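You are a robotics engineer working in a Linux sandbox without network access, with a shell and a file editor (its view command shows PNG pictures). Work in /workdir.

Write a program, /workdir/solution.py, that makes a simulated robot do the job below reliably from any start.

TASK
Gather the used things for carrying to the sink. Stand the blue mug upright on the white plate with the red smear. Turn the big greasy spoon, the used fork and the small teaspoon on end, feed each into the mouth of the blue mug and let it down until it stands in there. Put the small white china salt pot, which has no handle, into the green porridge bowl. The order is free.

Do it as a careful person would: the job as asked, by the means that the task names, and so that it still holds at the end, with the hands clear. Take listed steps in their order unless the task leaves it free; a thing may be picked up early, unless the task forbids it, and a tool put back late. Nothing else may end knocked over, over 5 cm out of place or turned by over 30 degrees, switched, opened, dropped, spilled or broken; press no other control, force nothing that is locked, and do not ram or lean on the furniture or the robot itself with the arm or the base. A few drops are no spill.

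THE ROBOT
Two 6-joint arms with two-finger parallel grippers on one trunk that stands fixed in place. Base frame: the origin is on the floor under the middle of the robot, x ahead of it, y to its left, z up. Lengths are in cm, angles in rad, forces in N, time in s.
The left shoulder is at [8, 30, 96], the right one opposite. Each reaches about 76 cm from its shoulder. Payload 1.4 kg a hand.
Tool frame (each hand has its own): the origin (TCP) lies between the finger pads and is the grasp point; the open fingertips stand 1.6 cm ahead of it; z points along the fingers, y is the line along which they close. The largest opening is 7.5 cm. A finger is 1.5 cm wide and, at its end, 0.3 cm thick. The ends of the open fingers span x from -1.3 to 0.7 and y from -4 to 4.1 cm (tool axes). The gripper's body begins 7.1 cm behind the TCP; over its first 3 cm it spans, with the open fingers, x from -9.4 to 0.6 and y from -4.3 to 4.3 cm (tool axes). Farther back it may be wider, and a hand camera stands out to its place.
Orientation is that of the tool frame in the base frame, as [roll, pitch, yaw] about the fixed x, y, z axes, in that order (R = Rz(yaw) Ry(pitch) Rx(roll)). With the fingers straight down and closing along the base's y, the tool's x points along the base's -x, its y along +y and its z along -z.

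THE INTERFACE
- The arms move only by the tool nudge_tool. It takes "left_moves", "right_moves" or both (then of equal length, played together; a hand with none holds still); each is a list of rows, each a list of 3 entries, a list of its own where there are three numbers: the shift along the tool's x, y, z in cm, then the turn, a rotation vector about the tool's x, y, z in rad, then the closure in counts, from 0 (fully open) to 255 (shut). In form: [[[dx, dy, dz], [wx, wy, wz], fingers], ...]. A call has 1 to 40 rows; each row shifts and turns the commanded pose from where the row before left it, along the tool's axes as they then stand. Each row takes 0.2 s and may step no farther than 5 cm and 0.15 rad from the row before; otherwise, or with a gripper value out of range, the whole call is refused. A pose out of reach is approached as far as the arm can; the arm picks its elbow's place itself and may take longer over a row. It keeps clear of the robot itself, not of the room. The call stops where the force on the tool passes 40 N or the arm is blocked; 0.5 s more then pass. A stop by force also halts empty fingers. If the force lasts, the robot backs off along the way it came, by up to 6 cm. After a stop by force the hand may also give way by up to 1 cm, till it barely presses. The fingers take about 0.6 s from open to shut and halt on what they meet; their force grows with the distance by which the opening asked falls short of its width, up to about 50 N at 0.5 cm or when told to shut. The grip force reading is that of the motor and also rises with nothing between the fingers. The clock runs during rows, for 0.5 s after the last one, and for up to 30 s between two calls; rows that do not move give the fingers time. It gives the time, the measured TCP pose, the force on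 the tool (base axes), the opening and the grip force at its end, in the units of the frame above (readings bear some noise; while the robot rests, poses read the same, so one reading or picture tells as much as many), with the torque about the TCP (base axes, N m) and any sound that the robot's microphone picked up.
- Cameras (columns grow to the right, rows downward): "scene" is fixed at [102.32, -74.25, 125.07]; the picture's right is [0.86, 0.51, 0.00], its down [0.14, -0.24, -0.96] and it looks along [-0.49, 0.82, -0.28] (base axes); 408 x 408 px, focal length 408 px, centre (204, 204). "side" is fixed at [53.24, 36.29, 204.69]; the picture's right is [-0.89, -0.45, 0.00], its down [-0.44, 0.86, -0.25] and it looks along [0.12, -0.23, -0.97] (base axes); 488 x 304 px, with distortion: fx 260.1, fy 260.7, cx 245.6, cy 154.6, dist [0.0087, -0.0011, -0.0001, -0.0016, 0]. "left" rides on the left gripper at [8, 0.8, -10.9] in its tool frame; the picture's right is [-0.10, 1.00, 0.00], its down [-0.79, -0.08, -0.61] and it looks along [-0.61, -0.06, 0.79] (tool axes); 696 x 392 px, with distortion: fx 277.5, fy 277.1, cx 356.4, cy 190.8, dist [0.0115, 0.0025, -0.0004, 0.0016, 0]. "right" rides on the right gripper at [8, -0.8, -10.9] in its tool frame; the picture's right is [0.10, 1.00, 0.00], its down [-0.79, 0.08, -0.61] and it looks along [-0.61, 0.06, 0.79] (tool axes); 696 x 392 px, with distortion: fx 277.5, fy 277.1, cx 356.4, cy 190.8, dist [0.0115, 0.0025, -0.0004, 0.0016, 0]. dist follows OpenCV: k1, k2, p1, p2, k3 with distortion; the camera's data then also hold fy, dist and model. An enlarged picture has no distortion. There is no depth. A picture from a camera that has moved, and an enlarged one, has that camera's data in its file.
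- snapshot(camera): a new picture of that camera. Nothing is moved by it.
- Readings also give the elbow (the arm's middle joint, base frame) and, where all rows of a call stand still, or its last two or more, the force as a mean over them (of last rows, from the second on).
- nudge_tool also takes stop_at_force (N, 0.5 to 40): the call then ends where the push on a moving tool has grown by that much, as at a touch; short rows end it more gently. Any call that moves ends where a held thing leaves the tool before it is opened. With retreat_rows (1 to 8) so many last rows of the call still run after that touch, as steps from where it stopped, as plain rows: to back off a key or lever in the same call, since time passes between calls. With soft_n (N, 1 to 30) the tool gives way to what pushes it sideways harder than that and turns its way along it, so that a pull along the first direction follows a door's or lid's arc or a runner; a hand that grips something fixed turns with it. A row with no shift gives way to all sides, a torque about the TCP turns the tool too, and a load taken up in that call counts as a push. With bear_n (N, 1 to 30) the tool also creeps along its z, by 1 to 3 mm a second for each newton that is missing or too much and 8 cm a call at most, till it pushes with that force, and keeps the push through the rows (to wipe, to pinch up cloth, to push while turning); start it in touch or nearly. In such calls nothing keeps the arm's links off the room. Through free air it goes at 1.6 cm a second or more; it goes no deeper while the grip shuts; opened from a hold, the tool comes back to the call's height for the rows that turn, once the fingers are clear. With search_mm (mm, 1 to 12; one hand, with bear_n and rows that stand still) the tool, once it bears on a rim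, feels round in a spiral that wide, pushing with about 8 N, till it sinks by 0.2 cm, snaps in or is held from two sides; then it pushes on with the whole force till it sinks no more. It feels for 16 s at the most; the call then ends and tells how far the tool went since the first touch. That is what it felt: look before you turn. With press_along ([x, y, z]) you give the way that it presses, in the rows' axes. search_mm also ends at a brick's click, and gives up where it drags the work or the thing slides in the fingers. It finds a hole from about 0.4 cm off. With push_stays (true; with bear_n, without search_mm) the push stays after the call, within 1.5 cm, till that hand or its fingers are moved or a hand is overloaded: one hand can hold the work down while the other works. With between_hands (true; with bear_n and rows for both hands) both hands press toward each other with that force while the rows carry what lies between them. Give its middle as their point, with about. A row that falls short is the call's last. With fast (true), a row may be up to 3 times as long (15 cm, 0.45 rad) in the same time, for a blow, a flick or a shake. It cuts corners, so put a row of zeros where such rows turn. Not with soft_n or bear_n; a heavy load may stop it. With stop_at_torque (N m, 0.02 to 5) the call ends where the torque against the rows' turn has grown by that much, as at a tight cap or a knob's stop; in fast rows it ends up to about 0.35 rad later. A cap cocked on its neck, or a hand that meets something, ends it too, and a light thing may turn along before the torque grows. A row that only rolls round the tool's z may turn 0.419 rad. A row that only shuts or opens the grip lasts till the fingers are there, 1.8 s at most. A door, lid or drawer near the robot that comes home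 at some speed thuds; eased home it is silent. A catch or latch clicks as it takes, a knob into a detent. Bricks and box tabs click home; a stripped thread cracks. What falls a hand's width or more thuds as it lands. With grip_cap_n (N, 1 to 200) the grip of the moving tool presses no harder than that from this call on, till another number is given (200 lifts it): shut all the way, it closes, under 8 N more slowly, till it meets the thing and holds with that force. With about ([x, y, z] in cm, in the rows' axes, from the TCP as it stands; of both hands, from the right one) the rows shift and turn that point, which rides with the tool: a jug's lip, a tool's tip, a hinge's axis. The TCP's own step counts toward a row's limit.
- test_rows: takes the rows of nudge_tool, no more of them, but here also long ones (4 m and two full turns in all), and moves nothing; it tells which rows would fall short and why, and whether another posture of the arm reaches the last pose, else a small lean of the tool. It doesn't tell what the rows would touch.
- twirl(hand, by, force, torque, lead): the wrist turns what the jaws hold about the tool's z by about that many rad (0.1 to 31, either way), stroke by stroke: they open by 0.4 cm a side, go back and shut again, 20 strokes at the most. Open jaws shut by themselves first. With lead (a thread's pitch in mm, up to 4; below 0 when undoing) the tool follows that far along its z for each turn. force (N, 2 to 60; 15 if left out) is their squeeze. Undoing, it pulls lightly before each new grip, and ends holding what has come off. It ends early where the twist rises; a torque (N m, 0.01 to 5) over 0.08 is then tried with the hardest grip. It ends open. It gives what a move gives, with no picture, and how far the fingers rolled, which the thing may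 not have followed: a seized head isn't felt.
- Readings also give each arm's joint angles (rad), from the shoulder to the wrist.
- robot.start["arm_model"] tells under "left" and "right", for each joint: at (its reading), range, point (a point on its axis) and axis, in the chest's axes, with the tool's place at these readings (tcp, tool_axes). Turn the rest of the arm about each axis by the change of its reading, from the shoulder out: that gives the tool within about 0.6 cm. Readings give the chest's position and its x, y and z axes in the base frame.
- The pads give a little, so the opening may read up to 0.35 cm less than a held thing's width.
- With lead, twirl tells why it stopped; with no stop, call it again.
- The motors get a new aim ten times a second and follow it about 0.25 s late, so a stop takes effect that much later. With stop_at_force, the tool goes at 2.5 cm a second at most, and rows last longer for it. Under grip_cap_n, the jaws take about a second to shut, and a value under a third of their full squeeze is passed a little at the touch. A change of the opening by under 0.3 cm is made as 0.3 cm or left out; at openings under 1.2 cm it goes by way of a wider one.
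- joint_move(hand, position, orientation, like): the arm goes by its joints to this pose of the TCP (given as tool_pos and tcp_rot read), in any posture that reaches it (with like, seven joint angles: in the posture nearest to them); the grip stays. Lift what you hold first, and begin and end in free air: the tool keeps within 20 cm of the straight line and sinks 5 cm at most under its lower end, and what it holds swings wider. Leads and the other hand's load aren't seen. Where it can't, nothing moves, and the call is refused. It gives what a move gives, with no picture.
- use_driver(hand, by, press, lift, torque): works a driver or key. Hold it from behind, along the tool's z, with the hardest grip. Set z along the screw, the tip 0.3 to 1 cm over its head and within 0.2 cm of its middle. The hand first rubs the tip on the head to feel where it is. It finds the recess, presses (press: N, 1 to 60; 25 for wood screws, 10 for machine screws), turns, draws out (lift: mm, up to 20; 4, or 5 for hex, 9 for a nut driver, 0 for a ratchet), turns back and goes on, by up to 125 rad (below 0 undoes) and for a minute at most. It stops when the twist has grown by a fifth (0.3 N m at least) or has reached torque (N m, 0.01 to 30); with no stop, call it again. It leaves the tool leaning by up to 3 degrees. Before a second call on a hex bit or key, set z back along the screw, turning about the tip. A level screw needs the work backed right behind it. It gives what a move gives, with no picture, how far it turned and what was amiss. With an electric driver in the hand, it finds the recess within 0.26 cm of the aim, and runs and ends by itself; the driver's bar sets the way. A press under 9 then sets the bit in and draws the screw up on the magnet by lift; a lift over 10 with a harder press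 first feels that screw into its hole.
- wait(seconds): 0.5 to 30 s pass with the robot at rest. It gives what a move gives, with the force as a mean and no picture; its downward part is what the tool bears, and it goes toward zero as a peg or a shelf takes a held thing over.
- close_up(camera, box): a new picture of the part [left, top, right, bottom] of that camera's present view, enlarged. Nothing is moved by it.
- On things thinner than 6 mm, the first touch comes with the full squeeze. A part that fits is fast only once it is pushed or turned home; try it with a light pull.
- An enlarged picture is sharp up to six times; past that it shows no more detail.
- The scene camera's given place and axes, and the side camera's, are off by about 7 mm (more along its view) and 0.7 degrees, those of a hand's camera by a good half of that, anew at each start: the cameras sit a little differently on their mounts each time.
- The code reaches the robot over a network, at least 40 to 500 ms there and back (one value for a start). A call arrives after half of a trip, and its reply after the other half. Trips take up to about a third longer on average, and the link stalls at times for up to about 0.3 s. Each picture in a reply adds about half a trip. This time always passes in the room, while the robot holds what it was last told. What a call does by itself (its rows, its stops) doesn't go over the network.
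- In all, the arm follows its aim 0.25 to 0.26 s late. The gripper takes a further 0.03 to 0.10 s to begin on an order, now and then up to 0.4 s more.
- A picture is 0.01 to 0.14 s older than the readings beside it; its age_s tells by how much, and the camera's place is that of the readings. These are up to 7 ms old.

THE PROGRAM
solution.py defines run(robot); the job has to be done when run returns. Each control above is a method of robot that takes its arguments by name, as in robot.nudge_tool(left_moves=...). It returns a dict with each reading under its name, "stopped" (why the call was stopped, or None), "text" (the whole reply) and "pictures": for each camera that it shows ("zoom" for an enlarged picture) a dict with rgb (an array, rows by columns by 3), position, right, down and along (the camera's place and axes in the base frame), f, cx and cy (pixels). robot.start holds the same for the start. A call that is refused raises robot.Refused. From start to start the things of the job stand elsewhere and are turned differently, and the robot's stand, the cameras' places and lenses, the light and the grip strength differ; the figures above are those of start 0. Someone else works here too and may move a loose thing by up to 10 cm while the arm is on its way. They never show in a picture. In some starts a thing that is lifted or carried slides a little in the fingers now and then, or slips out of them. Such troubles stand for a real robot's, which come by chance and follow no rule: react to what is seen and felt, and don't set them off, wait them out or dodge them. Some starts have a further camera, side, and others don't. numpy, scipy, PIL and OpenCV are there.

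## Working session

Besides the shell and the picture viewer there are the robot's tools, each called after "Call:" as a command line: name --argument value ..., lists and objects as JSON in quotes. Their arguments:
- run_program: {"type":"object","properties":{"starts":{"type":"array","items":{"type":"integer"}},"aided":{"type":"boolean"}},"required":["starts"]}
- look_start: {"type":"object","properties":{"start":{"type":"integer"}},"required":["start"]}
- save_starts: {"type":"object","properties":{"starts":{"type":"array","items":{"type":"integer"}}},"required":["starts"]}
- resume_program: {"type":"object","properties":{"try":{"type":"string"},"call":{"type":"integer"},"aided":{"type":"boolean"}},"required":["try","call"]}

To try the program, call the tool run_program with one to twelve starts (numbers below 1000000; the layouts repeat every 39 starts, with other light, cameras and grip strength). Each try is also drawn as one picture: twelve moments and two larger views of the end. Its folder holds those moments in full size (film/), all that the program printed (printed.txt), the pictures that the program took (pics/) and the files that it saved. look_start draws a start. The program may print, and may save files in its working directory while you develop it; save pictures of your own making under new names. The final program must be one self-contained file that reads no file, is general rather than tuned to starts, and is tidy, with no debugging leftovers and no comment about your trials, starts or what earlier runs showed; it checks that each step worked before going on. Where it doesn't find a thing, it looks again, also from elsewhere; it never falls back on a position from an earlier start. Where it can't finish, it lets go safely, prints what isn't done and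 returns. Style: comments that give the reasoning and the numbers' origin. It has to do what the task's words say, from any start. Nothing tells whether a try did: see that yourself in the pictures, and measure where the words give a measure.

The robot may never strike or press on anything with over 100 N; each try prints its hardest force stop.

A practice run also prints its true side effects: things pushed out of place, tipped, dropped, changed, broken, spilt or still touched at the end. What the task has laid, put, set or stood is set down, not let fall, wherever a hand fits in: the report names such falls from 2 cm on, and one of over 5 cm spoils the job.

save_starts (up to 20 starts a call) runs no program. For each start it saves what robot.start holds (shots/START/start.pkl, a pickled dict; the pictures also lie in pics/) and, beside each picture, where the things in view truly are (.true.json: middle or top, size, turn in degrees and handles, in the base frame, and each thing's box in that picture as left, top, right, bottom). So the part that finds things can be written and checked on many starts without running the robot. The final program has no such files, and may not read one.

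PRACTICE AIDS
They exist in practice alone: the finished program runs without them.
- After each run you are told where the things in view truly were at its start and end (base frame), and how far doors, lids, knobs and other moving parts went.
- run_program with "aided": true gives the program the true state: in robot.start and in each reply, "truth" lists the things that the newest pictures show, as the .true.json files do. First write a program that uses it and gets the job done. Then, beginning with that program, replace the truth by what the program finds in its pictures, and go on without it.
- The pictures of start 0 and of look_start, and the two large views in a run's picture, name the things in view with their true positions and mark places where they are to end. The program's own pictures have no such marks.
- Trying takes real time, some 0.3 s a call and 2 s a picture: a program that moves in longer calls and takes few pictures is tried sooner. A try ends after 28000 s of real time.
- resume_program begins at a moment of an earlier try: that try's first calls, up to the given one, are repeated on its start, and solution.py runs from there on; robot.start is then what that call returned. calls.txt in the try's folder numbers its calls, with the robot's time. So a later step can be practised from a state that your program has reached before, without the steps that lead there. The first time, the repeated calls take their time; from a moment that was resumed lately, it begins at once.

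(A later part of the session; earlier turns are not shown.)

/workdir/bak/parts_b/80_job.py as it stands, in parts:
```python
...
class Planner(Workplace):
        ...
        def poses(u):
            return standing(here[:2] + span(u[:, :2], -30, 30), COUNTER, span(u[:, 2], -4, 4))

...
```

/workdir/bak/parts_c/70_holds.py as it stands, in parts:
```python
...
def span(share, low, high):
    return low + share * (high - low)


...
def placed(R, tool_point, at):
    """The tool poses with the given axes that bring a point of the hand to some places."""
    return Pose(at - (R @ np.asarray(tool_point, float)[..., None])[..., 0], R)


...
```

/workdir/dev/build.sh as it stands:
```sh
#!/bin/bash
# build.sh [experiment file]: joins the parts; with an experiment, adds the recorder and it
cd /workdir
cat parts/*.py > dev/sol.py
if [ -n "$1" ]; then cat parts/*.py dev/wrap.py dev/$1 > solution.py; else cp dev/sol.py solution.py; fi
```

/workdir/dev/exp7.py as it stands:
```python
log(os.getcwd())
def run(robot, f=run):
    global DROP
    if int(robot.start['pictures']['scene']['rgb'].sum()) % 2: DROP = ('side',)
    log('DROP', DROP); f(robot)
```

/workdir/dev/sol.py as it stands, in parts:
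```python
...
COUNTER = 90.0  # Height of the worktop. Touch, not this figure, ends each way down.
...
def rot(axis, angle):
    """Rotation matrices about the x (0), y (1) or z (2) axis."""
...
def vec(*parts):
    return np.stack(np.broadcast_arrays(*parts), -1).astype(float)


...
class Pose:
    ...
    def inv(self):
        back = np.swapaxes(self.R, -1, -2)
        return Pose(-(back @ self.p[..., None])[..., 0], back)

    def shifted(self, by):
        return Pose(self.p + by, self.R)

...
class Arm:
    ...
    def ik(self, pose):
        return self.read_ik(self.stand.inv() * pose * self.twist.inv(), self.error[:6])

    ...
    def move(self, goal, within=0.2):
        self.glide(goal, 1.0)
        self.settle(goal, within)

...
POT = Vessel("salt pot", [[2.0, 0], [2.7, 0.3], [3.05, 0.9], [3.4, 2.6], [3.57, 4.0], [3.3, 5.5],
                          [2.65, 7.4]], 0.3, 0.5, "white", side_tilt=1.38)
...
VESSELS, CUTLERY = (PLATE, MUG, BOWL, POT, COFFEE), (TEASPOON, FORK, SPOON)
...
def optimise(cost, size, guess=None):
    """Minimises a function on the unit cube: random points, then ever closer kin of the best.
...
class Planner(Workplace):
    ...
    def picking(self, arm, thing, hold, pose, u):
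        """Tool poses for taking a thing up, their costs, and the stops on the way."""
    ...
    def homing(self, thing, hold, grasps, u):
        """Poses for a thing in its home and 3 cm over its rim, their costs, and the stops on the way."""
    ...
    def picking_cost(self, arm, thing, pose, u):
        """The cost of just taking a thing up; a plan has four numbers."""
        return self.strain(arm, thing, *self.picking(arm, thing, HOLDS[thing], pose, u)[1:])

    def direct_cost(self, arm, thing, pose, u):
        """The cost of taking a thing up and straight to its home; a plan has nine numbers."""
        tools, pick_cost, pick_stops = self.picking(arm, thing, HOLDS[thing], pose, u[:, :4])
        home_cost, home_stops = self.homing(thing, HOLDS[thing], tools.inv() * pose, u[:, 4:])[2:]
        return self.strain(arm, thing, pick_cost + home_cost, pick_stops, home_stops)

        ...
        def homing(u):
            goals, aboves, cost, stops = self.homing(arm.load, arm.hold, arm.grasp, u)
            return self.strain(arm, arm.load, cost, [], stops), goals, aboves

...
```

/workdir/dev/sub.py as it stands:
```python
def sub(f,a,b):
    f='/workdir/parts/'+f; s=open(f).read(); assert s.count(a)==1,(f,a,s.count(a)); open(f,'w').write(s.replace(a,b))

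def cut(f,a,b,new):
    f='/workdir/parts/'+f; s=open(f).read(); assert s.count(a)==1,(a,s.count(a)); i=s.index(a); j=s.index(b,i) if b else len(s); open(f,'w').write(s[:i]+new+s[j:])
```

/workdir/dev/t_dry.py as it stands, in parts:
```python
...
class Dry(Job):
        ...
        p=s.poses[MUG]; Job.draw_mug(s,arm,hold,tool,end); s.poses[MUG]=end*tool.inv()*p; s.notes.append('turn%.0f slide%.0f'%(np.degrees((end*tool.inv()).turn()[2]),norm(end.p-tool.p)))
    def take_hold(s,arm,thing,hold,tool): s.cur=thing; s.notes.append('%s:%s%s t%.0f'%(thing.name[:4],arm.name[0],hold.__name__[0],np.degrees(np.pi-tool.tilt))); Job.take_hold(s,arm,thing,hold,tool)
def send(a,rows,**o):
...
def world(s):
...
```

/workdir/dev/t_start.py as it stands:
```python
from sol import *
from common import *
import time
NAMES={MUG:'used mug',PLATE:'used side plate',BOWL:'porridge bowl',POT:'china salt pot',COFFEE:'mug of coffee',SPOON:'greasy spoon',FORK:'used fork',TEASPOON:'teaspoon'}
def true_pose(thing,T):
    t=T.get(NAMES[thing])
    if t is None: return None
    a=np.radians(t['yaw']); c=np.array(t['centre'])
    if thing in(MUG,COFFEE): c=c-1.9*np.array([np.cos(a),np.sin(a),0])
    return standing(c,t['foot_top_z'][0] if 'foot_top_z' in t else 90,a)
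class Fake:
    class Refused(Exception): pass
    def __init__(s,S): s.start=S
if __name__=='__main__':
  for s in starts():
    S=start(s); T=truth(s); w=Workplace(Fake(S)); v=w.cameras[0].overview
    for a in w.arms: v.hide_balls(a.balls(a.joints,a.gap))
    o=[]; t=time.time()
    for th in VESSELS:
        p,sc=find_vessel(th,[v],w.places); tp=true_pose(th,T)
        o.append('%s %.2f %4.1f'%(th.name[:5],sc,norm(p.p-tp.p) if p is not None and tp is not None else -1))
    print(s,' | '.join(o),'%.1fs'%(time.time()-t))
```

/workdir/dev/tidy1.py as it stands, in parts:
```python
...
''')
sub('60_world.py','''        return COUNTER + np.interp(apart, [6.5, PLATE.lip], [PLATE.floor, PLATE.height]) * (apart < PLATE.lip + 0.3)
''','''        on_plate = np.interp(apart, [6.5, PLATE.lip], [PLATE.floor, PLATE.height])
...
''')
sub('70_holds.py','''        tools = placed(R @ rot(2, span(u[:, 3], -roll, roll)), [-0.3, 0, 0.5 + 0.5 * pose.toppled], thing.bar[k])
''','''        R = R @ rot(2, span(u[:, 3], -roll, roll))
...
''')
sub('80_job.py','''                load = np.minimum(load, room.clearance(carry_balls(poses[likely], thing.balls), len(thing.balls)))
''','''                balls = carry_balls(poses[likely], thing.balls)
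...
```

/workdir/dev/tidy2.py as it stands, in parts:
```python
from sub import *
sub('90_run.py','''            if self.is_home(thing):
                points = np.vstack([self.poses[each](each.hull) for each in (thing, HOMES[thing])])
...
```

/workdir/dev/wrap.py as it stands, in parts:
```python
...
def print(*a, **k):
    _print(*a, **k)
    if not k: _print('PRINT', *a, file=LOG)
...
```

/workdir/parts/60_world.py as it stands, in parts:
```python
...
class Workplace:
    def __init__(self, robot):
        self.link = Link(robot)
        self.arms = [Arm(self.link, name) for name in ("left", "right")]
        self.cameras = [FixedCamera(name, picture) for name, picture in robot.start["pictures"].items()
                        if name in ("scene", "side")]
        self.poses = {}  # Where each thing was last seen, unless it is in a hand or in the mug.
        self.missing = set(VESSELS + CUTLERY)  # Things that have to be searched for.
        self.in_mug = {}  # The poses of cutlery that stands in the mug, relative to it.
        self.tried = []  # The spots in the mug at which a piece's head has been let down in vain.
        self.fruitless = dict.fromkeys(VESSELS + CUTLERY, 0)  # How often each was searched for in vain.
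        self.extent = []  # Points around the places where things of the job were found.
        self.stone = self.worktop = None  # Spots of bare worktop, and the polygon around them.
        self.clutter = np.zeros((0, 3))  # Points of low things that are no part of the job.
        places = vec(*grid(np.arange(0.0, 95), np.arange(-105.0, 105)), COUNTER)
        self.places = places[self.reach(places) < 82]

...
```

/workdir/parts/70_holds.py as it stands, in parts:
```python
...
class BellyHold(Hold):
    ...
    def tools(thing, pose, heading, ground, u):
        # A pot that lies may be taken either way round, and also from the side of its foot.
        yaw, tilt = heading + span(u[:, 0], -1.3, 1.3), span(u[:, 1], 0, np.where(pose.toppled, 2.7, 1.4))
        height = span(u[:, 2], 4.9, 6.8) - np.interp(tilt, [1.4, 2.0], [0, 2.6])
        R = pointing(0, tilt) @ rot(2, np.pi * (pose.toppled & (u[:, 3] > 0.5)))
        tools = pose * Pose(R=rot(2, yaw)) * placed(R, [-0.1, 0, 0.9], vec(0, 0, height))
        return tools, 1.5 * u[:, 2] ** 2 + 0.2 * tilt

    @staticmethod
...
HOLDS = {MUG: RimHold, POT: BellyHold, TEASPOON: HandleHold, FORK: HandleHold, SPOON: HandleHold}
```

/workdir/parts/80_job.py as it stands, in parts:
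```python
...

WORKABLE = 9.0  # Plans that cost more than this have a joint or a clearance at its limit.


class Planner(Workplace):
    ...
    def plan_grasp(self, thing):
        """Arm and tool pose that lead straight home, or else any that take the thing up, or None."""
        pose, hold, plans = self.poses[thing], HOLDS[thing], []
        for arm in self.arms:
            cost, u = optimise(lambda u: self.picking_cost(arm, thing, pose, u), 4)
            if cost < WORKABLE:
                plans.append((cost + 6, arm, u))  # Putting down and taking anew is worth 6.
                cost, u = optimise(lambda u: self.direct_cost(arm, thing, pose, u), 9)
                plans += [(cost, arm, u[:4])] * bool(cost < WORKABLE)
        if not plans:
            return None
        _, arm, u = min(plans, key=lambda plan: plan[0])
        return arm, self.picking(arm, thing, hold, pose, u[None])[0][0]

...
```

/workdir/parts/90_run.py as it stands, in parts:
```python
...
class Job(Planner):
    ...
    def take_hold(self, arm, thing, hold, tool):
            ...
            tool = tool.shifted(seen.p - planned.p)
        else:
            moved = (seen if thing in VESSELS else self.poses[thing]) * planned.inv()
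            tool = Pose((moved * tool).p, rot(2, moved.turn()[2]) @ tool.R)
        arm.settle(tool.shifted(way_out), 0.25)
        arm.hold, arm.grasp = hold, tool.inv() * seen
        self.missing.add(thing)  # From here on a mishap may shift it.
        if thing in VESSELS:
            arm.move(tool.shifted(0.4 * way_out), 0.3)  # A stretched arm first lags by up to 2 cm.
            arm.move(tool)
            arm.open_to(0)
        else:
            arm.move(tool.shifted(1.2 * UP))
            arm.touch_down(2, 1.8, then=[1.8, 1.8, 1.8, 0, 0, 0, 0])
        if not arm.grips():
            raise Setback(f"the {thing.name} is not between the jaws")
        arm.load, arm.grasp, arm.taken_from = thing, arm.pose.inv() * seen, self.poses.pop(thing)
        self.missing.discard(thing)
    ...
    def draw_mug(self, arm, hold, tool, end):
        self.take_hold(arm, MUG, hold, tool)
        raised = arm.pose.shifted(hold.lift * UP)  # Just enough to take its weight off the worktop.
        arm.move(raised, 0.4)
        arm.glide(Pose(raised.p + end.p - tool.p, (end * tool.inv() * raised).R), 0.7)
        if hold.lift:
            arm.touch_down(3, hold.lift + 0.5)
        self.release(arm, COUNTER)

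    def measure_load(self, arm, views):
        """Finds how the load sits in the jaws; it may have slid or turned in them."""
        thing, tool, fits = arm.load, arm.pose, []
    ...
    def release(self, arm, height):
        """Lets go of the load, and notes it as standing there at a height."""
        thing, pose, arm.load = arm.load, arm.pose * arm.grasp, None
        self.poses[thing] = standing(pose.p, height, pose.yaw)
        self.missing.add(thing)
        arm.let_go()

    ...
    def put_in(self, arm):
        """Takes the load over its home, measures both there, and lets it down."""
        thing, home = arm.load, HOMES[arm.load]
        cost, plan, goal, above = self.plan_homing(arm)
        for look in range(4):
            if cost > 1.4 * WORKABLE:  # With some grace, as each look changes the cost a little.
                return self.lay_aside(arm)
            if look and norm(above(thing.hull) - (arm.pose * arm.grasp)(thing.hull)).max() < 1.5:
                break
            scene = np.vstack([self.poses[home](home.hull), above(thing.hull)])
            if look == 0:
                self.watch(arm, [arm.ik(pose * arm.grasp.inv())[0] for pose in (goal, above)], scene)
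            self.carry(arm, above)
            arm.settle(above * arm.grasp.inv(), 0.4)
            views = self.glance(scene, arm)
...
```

```bash
cd /workdir/dev; cat > ed1.py <<'EOF'
from sub import *
sub('70_holds.py','''        tools = pose * Pose(R=rot(2, yaw)) * placed(R, [-0.1, 0, 0.9], vec(0, 0, height))
        return tools, 1.5 * u[:, 2] ** 2 + 0.2 * tilt
''','''        # Jaws that shut short of its axis squeeze it out, so their ends go 0.7 to 1.9 cm past it.
        deep = np.abs(2 * u[:, 3] - 1)
        tools = placed(R, vec(-0.1, 0, span(deep, 0.9, -0.3)), vec(0, 0, height))
        return pose * Pose(R=rot(2, yaw)) * tools, 1.5 * u[:, 2] ** 2 + 0.2 * tilt + (1 - deep) ** 2
''')
sub('90_run.py','''            arm.move(tool.shifted(0.4 * way_out), 0.3)  # A stretched arm first lags by up to 2 cm.
''','''            for share in (0.7, 0.35):  # A stretched arm first strays by up to 2 cm, and needs room for that.
                arm.move(tool.shifted(share * way_out), 0.3)
''')
EOF
python3 ed1.py; ./build.sh; sed -i "s/def take_hold(s,arm,thing,hold,tool): s.cur=thing; s.notes.append('%s:%s%s t%.0f'%(thing.name\[:4\],arm.name\[0\],hold.__name__\[0\],np.degrees(np.pi-tool.tilt)));/def take_hold(s,arm,thing,hold,tool): s.cur=thing; s.notes.append('%s:%s%s t%.0f'%(thing.name[:4],arm.name[0],hold.__name__[0],np.degrees(np.pi-tool.tilt))+(' tip%s'%np.round((s.poses[thing].inv()*tool)(np.array([[0,0,1.6]]))[0]@[[1,0],[0,0],[0,1]]*[0,1]+[norm((s.poses[thing].inv()*tool)(np.array([[0,0,1.6]]))[0,:2]),0],1) if thing is POT else ''));/" t_dry.py; (OMP_NUM_THREADS=1 python3 t_dry.py all 0 > dry0.txt 2>&1 &) ; (OMP_NUM_THREADS=1 python3 t_dry.py all 1 > dry1.txt 2>&1 &); sleep 570; cat dry0.txt dry1.txt | cut -c1-190
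```

```text
 0 OK  salt:lB t64 tip[1.2 5.7] blue:rE t77 turn35 slide9 blue:rR t70 fork:lH t10 big :rH t8 teas:rH t33 aside0 teas:rH t4 | m0.01 rows 1273 {'dish brush': -0.7} 49s
 2 OK  salt:lB t61 tip[1.4 5.1] blue:rR t50 fork:lH t11 big :rH t15 teas:rH t9 | m0.09 rows 875 {} 27s
 4 OK  salt:lB t61 tip[1.2 5.2] blue:rR t44 fork:lH t5 big :rH t16 teas:rH t7 | m0.01 rows 886 {} 36s
 6 OK  salt:lB t53 tip[1.3 4.3] blue:rR t55 fork:lH t14 big :rH t2 teas:rH t19 | m0.01 rows 909 {} 30s
 8 OK  salt:lB t59 tip[1.3 4.8] blue:rR t54 fork:rH t31 big :rH t14 teas:rH t5 | m0.06 rows 863 {} 32s
10 OK  salt:lB t57 tip[1.3 4.7] blue:rR t53 fork:lH t8 big :rH t4 teas:rH t19 aside0 teas:rH t9 | m0.06 rows 1057 {} 40s
12 OK  salt:lB t50 tip[1.3 4.1] blue:lR t62 fork:lH t4 big :lH t16 teas:lH t39 aside0 teas:lH t9 | m0.01 rows 1067 {} 36s
14 OK  salt:lB t48 tip[1.2 4.1] blue:rR t57 fork:lH t2 big :rH t7 teas:rH t17 | m0.05 rows 909 {} 35s
17 OK  salt:lB t60 tip[1.4 5. ] blue:rR t66 fork:lH t15 big :rH t14 teas:rH t23 aside0 teas:rH t5 | m0.04 rows 1016 {} 41s
20 OK  salt:lB t48 tip[1.3 4. ] blue:rR t55 fork:lH t12 big :rH t2 teas:rH t16 | m0.03 rows 803 {} 31s
22 OK  salt:rB t65 tip[1.4 5.4] blue:rR t48 fork:rH t9 big :rH t9 teas:rH t3 | m0.06 rows 943 {} 34s
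24 OK  salt:lB t54 tip[1.4 4.3] blue:rR t54 fork:lH t10 big :rH t7 teas:rH t16 | m0.05 rows 838 {} 23s
26 OK  salt:lB t49 tip[1.2 4.2] blue:rR t52 fork:lH t20 big :rH t9 teas:rH t11 | m0.08 rows 889 {} 37s
28 OK  salt:lB t53 tip[1.4 4.4] blue:rR t50 fork:lH t8 big :rH t15 teas:rH t10 | m0.08 rows 920 {} 30s
30 OK  salt:lB t58 tip[1.4 4.8] blue:rE t60 turn0 slide6 blue:rR t64 fork:lH t13 big :rH t6 teas:rH t16 | m0.06 rows 926 {} 32s
32 OK  salt:lB t69 tip[1.4 5.7] blue:rR t55 fork:lH t28 big :rH t14 teas:rH t5 | m0.06 rows 870 {} 29s
 1 OK  salt:lB t59 tip[1.2 4.9] blue:rR t56 fork:lH t27 big :rH t18 teas:rH t17 | m0.00 rows 899 {} 30s
 3 OK  salt:lB t64 tip[1.4 5.2] blue:rR t71 turn0 slide8 blue:rR t70 fork:lH t24 big :rH t26 teas:rH t12 | m0.02 rows 949 {'dish brush': -0.5} 35s
 5 OK  salt:lB t55 tip[1.4 4.6] blue:rR t68 fork:lH t22 big :rH t12 teas:rH t1 | m0.06 rows 1001 {} 28s
 7 OK  salt:lB t48 tip[1.2 4. ] blue:rR t68 fork:lH t3 big :rH t3 teas:rH t3 | m0.07 rows 909 {} 35s
 9 OK  salt:lB t48 tip[1.2 4.1] blue:rR t49 fork:lH t11 big :rH t17 teas:rH t25 | m0.03 rows 905 {} 31s
11 OK  salt:lB t63 tip[1.2 5.3] blue:rR t56 fork:lH t9 big :rH t37 aside0 big :rH t12 teas:rH t12 | m0.06 rows 1040 {} 45s
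13 OK  salt:lB t53 tip[1.3 4.4] blue:rR t63 fork:lH t17 big :rH t1 teas:rH t20 | m0.03 rows 1031 {} 28s
16 OK  salt:lB t56 tip[1.4 4.6] blue:rR t55 fork:lH t3 big :rH t16 teas:rH t7 | m0.06 rows 899 {} 30s
18 OK  salt:lB t60 tip[1.4 5. ] blue:rR t56 fork:lH t7 big :rH t35 teas:lH t31 | m0.05 rows 898 {} 33s
21 OK  salt:lB t60 tip[1.4 5.1] blue:rR t60 fork:lH t18 big :rH t13 teas:rH t25 aside0 teas:rH t6 | m0.04 rows 1114 {} 33s
23 OK  salt:lB t48 tip[1.2 4. ] blue:rR t54 fork:lH t6 big :rH t6 teas:rH t18 | m0.02 rows 885 {} 27s
25 OK  salt:lB t55 tip[1.4 4.5] blue:rR t55 fork:lH t13 big :rH t23 teas:rH t9 | m0.06 rows 986 {} 31s
27 OK  salt:rB t59 tip[1.3 5. ] blue:rR t60 fork:rH t2 big :rH t15 teas:rH t13 | m0.06 rows 913 {} 25s
29 OK  salt:lB t53 tip[1.3 4.4] blue:rR t53 fork:lH t20 big :rH t2 teas:rH t21 | m0.03 rows 870 {} 27s
31 OK  salt:lB t48 tip[1.3 4.1] blue:rR t59 fork:lH t20 big :rH t8 teas:rH t5 | m0.06 rows 861 {} 35s
33 OK  salt:lB t68 tip[1.6 5.4] blue:rR t61 fork:lH t21 big :rH t6 teas:rH t5 | m0.05 rows 1012 {} 29s
35 OK  salt:lB t62 tip[1.3 5.2] blue:rR t61 fork:lH t24 big :rH t1 teas:rH t22 | m0.04 rows 1088 {} 32s
```

```bash
cd /workdir/dev; pgrep -fa t_dry; tail -n 3 dry0.txt dry1.txt | cut -c1-190; cat dry0.txt dry1.txt | grep -c OK; cat dry0.txt dry1.txt | grep -v ' OK '; grep -n 'deep\|for share in (0.7' ../parts/*.py; grep -n '.\{111,\}' ../parts/*.py
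```

```text
==> dry0.txt <==
34 OK  salt:lB t48 tip[1.2 4. ] blue:rR t51 fork:lH t6 big :rH t3 teas:rH t20 | m0.06 rows 816 {} 35s
36 OK  salt:lB t65 tip[1.2 5.7] blue:rR t70 fork:lH t19 big :rH t28 teas:rH t25 aside0 teas:rH t9 | m0.03 rows 1163 {} 33s
38 BAD salt:rB t56 tip[1.5 3.8] aside0 salt:rB t53 tip[1.4 3.7] aside0 salt:rB t28 tip[0.8 3.2] aside0 salt:rB t33 tip[0.9 3.3] aside0 salt:rB t38 tip[1.1 3.4] aside0 salt:rB t30 tip[0.9 3.2

==> dry1.txt <==
33 OK  salt:lB t68 tip[1.6 5.4] blue:rR t61 fork:lH t21 big :rH t6 teas:rH t5 | m0.05 rows 1012 {} 29s
35 OK  salt:lB t62 tip[1.3 5.2] blue:rR t61 fork:lH t24 big :rH t1 teas:rH t22 | m0.04 rows 1088 {} 32s
37 OK  salt:lB t57 tip[1.4 4.6] blue:rR t62 fork:lH t25 big :lH t27 teas:rH t9 | m-0.00 rows 896 {} 36s
36
38 BAD salt:rB t56 tip[1.5 3.8] aside0 salt:rB t53 tip[1.4 3.7] aside0 salt:rB t28 tip[0.8 3.2] aside0 salt:rB t33 tip[0.9 3.3] aside0 salt:rB t38 tip[1.1 3.4] aside0 salt:rB t30 tip[0.9 3.2] aside0 salt:rB t20 tip[0.6 3.1] aside0 salt:rB t22 tip[0.6 3.1] aside0 salt:rB t24 tip[0.7 3.1] aside0 blue:rR t49 fork:rH t22 big :rH t10 teas:r | m0.02 rows 1986 {} 157s
../parts/30_view.py:58:    """A picture, undistorted, and how deep one can see at each pixel before the robot is in the way."""
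../parts/70_holds.py:34:        # The flat inner pad spans a chord of 3.9 cm. The flatter the hand, the less deep it dips.
../parts/70_holds.py:119:        deep = np.abs(2 * u[:, 3] - 1)
../parts/70_holds.py:120:        tools = placed(R, vec(-0.1, 0, span(deep, 0.9, -0.3)), vec(0, 0, height))
../parts/70_holds.py:121:        return pose * Pose(R=rot(2, yaw)) * tools, 1.5 * u[:, 2] ** 2 + 0.2 * tilt + (1 - deep) ** 2
../parts/90_run.py:48:            for share in (0.7, 0.35):  # A stretched arm first strays by up to 2 cm, and needs room for that.
```

```bash
cd /workdir/dev; cat > t_b.py <<'EOF'
import sys
src=open('t_dry.py').read().split("for s in ([int(x)")[0]
sys.argv=['x','all','0']+sys.argv[1:]
exec(src)
for s in [int(x) for x in sys.argv[3:]]:
    w=world(s); print(s,{t.name:p.p.round(1).tolist() for t,p in w.poses.items()},[a.base.round(0) for a in w.arms])
    pose=w.poses[POT]
    for rep in range(3):
      for arm in w.arms:
        c0,u0=optimise(lambda u:w.picking_cost(arm,POT,pose,u),4)
        c1,u1=optimise(lambda u:w.direct_cost(arm,POT,pose,u),9)
        tools,pc,ps_=w.picking(arm,POT,BellyHold,pose,u1[None,:4]); goals,_,hc,hs=w.homing(POT,BellyHold,tools.inv()*pose,u1[None,4:])
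        m=[round(float(arm.ik(t)[1][0]),3) for t,_,_ in ps_+hs]
        print(arm.name,'pick %.1f direct %.1f'%(c0,c1),u1.round(2),'pc %.1f hc %.1f'%(pc[0],hc[0]),m)
EOF
OMP_NUM_THREADS=1 python3 t_b.py 38 0 36; grep -h 'plan_grasp(salt\|plan_homing.* -> ' ../runs/017_start116/log.txt ../runs/012_start77/log.txt 2>/dev/null | cut -c1-160 | head -12
```

```text
38 {'plate': [50.9, -36.8, 90.0], 'blue mug': [41.7, -74.8, 90.0], 'green bowl': [82.2, -25.2, 90.0], 'salt pot': [63.5, -4.1, 90.0], 'teaspoon': [20.5, -59.1, 90.0], 'fork': [59.0, -18.1, 90.0], 'big spoon': [38.7, -46.3, 90.0]} [array([ 6., 30., 96.]), array([  6., -30.,  96.])]
left pick 1.0 direct 414.0 [0.16 0.9  1.   0.5  0.   1.   0.02 0.   1.  ] pc 2.7 hc 6.8 [-0.054, -0.039, -0.108, -0.653, -0.402, -0.661, -0.618, -0.594, -0.577]
right pick 0.6 direct 7.1 [0.54 0.84 0.92 0.6  0.07 0.48 0.43 0.11 0.86] pc 2.1 hc 2.5 [0.459, 0.553, 0.406, 0.113, 0.269, 0.099, 0.084, 0.065, 0.039]
left pick 1.0 direct 408.7 [0.76 0.87 1.   0.51 0.   1.   0.   0.   0.8 ] pc 2.7 hc 6.9 [0.096, 0.154, 0.042, -0.666, -0.418, -0.675, -0.635, -0.614, -0.6]
right pick 0.6 direct 7.1 [0.19 0.84 0.98 0.36 0.08 0.44 0.46 0.11 0.97] pc 2.2 hc 2.4 [0.138, 0.151, 0.08, 0.118, 0.276, 0.104, 0.089, 0.069, 0.043]
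left pick 1.0 direct 412.0 [0.8  0.9  0.99 0.51 0.   1.   0.   0.   0.  ] pc 2.7 hc 6.9 [0.035, 0.075, -0.017, -0.65, -0.399, -0.658, -0.615, -0.591, -0.574]
right pick 0.6 direct 7.1 [0.31 0.84 0.92 0.43 0.07 0.5  0.45 0.11 0.15] pc 2.2 hc 2.4 [0.355, 0.421, 0.301, 0.12, 0.277, 0.107, 0.092, 0.072, 0.046]
0 {'plate': [61.4, 12.7, 90.0], 'blue mug': [83.6, -22.9, 90.0], 'green bowl': [79.5, 40.0, 90.0], 'salt pot': [55.0, 52.6, 90.0], 'yellow mug': [80.0, 23.1, 90.0], 'teaspoon': [60.7, -21.6, 90.0], 'fork': [53.3, 34.3, 90.0], 'big spoon': [47.8, -11.0, 90.0]} [array([ 6., 30., 96.]), array([  6., -30.,  96.])]
left pick 0.4 direct 4.9 [0.25 0.81 0.78 0.2  0.15 0.44 0.6  0.15 0.75] pc 1.3 hc 1.8 [0.62, 0.63, 0.562, 0.158, 0.308, 0.144, 0.12, 0.095, 0.063]
right pick 699.6 direct 703.8 [0.5  1.   1.   0.49 0.18 0.2  0.58 0.02 0.68] pc 2.8 hc 2.8 [-1.345, -1.074, -1.382, -1.368, -1.074, -1.376, -1.352, -1.341, -1.338]
left pick 0.4 direct 4.9 [0.16 0.78 0.68 0.71 0.18 0.49 0.58 0.08 0.  ] pc 1.2 hc 1.7 [0.41, 0.364, 0.346, 0.168, 0.317, 0.154, 0.128, 0.1, 0.066]
right pick 699.6 direct 703.6 [0.5  1.   1.   0.5  0.18 0.15 0.62 0.09 0.68] pc 2.8 hc 2.9 [-1.344, -1.073, -1.381, -1.364, -1.071, -1.372, -1.345, -1.333, -1.327]
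left pick 0.4 direct 4.9 [0.32 0.8  0.79 0.69 0.17 0.41 0.55 0.12 0.73] pc 1.5 hc 1.7 [0.692, 0.72, 0.635, 0.174, 0.322, 0.159, 0.135, 0.108, 0.075]
right pick 699.6 direct 704.4 [0.5  1.   1.   0.49 0.04 0.34 0.91 0.36 0.67] pc 2.7 hc 3.1 [-1.345, -1.074, -1.382, -1.373, -1.079, -1.381, -1.357, -1.346, -1.343]
36 {'plate': [62.0, -10.0, 90.0], 'blue mug': [74.6, -36.2, 90.0], 'green bowl': [80.0, 25.1, 90.0], 'salt pot': [51.3, 11.2, 90.0], 'teaspoon': [53.1, -46.7, 90.0], 'fork': [59.3, 9.5, 90.0], 'big spoon': [52.5, -37.3, 90.0]} [array([ 6., 30., 96.]), array([  6., -30.,  96.])]
left pick 0.3 direct 4.9 [0.18 0.78 0.73 0.29 0.19 0.52 0.46 0.07 0.21] pc 1.4 hc 1.7 [0.638, 0.587, 0.573, 0.167, 0.315, 0.153, 0.126, 0.097, 0.062]
right pick 0.5 direct 352.1 [0.05 0.88 1.   0.49 0.   0.   1.   0.   0.2 ] pc 2.7 hc 6.9 [-0.227, -0.351, -0.292, -0.533, -0.292, -0.541, -0.503, -0.482, -0.469]
left pick 0.3 direct 4.9 [0.6  0.79 0.72 0.65 0.18 0.48 0.48 0.11 0.86] pc 1.5 hc 1.6 [0.92, 0.944, 0.864, 0.17, 0.318, 0.156, 0.129, 0.101, 0.066]
right pick 0.5 direct 351.4 [0.43 0.87 0.98 0.5  0.   0.   1.   0.   0.86] pc 2.7 hc 6.9 [0.581, 0.671, 0.531, -0.537, -0.297, -0.546, -0.508, -0.488, -0.475]
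left pick 0.3 direct 4.9 [0.8  0.81 0.66 0.31 0.13 0.55 0.52 0.14 0.02] pc 1.3 hc 1.8 [0.663, 0.606, 0.661, 0.172, 0.32, 0.158, 0.136, 0.111, 0.079]
right pick 0.5 direct 351.3 [0.43 0.87 1.   0.51 0.   0.   1.   0.   0.86] pc 2.7 hc 6.9 [0.58, 0.67, 0.53, -0.538, -0.298, -0.547, -0.509, -0.489, -0.477]
37-37 plan_grasp(salt pot) -> (right [61.94 -4.66 96.45 y172 t114.6]) 
  60-60 plan_homing(right) -> (3.77 [0.17 0.45 0.41 0.13 0.54] [79.67 -26.08 91.76 y20 t11.3] [78.34 -26.29 100.76 y20 t11.3]) 
80-80 plan_grasp(salt pot) 
92-92 plan_grasp(salt pot) 
104-104 plan_grasp(salt pot) 
116-116 plan_grasp(salt pot) 
128-128 plan_grasp(salt pot) 
140-140 plan_grasp(salt pot) 
152-152 plan_grasp(salt pot) 
164-164 plan_grasp(salt pot) 
  186-186 plan_homing(right) -> (0.53 [0.5  0.48 0.51 0.5  0.39] [50.17 -37.21 90.70 y-49 t0.1] [50.17 -37.25 95.00 y-49 t0.1]) 
  193-193 plan_homing(right [0.5  0.48 0.51 0.5  0.39]) -> (0.54 [0.5  0.48 0.51 0.5  0.39] [50.11 -37.51 90.70 y-49 t0.1] [50.11 -37.55 95.00 y-49 t0.1]) 
```

```bash
cd /workdir/dev; cat > ed2.py <<'EOF'
from sub import *
sub('70_holds.py','''1.5 * u[:, 2] ** 2 + 0.2 * tilt + (1 - deep) ** 2''','''1.5 * u[:, 2] ** 2 + 0.2 * tilt + 0.6 * (1 - deep) ** 2''')
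sub('80_job.py','''WORKABLE = 9.0  # Plans that cost more than this have a joint or a clearance at its limit.
''','''WORKABLE = 9.0  # Plans that cost more than this have a joint or a clearance near its limit.
BEARABLE = 12.6  # So much is put up with once a plan is under way, or if there is no other.
''')
sub('80_job.py','''        pose, hold, plans = self.poses[thing], HOLDS[thing], []
''','''        pose, hold, plans = self.poses[thing], HOLDS[thing], []
        # Putting cutlery down to take it anew can pay, but only once. China gains little by it.
        limit = BEARABLE if thing in self.rested else WORKABLE
        detour = 6 if thing in CUTLERY and thing not in self.rested else limit
''')
sub('80_job.py','''                plans.append((cost + 6, arm, u))  # Putting down and taking anew is worth 6.
''','''                plans.append((cost + detour, arm, u))
''')
sub('80_job.py','''bool(cost < WORKABLE)''','''bool(cost < limit)''')
sub('60_world.py','''        self.fruitless =''','''        self.rested = set()  # Things that have been put down on their way, to be taken anew.
        self.fruitless =''')
sub('90_run.py','''        self.release(arm, COUNTER)
        if goal.toppled:
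''','''        self.release(arm, COUNTER)
        self.rested.add(thing)
        if goal.toppled:
''')
sub('90_run.py','''            if cost > 1.4 * WORKABLE:  # With some grace, as each look changes the cost a little.
''','''            if cost > BEARABLE:
''')
EOF
python3 ed2.py; ./build.sh; grep -n '.\{111,\}' ../parts/*.py; (OMP_NUM_THREADS=1 python3 t_dry.py all 0 38 0 10 12 17 36 > dry0.txt 2>&1 &) ; OMP_NUM_THREADS=1 FAR=5 python3 t_dry.py all 1 38 3 11 21 32 33 > dry1.txt 2>&1; sleep 30; cat dry0.txt dry1.txt | cut -c1-190
```

```text
38 OK  salt:rB t66 tip[0.6 6.2] blue:rR t47 fork:rH t22 big :rH t16 teas:rH t2 | m0.01 rows 994 {} 37s
 0 OK  salt:lB t65 tip[1.  5.6] blue:rE t76 turn-20 slide14 blue:rR t70 fork:lH t10 big :rH t15 aside0 big :rH t8 teas:rH t33 aside0 teas:rH t6 | m0.03 rows 1380 {'dish brush': 1.9} 70s
10 OK  salt:lB t57 tip[1.2 4.7] blue:rR t53 fork:lH t8 big :rH t4 teas:rH t19 aside0 teas:rH t10 | m0.02 rows 1076 {} 44s
12 OK  salt:lB t48 tip[1.1 4.2] blue:lR t62 fork:lH t3 big :lH t16 teas:lH t39 aside0 teas:lH t10 | m0.04 rows 987 {} 39s
17 OK  salt:lB t59 tip[1.2 4.9] blue:rR t67 fork:lH t11 big :rH t12 teas:rH t23 aside0 teas:rH t10 | m0.07 rows 964 {} 42s
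38 OK  salt:rB t68 tip[0.6 6.2] blue:rR t47 fork:rH t22 big :rH t18 teas:rH t1 | m0.04 rows 1072 {} 35s
 3 OK  salt:lB t64 tip[1.1 5.3] blue:rR t71 turn0 slide8 blue:rR t70 fork:lH t25 big :rH t13 teas:rH t12 | m0.02 rows 953 {'dish brush': -0.5} 38s
11 OK  salt:lB t63 tip[1.2 5.2] blue:rR t55 fork:lH t10 big :rH t38 aside0 big :rH t10 teas:rH t12 | m0.07 rows 1069 {} 47s
21 OK  salt:lB t62 tip[1.2 5.1] blue:rR t60 fork:lH t19 big :rH t10 teas:rH t25 aside0 teas:rH t6 | m0.05 rows 1086 {} 40s
32 OK  salt:lB t68 tip[1.  5.8] blue:rR t55 fork:lH t28 big :rH t13 teas:rH t8 | m0.06 rows 886 {} 33s
33 OK  salt:lB t69 tip[1.1 5.7] blue:rR t61 fork:lH t21 big :rH t3 teas:rH t3 | m0.06 rows 1006 {} 31s
```

```bash
cd /workdir; tail -n 1 dev/dry0.txt | cut -c1-190; dev/build.sh exp7.py; cp -r parts bak/parts_g
```

```text
36 OK  salt:lB t64 tip[0.9 5.8] blue:rR t70 fork:lH t19 big :rH t26 teas:rH t25 aside0 teas:rH t6 | m0.05 rows 1039 {} 34s
```

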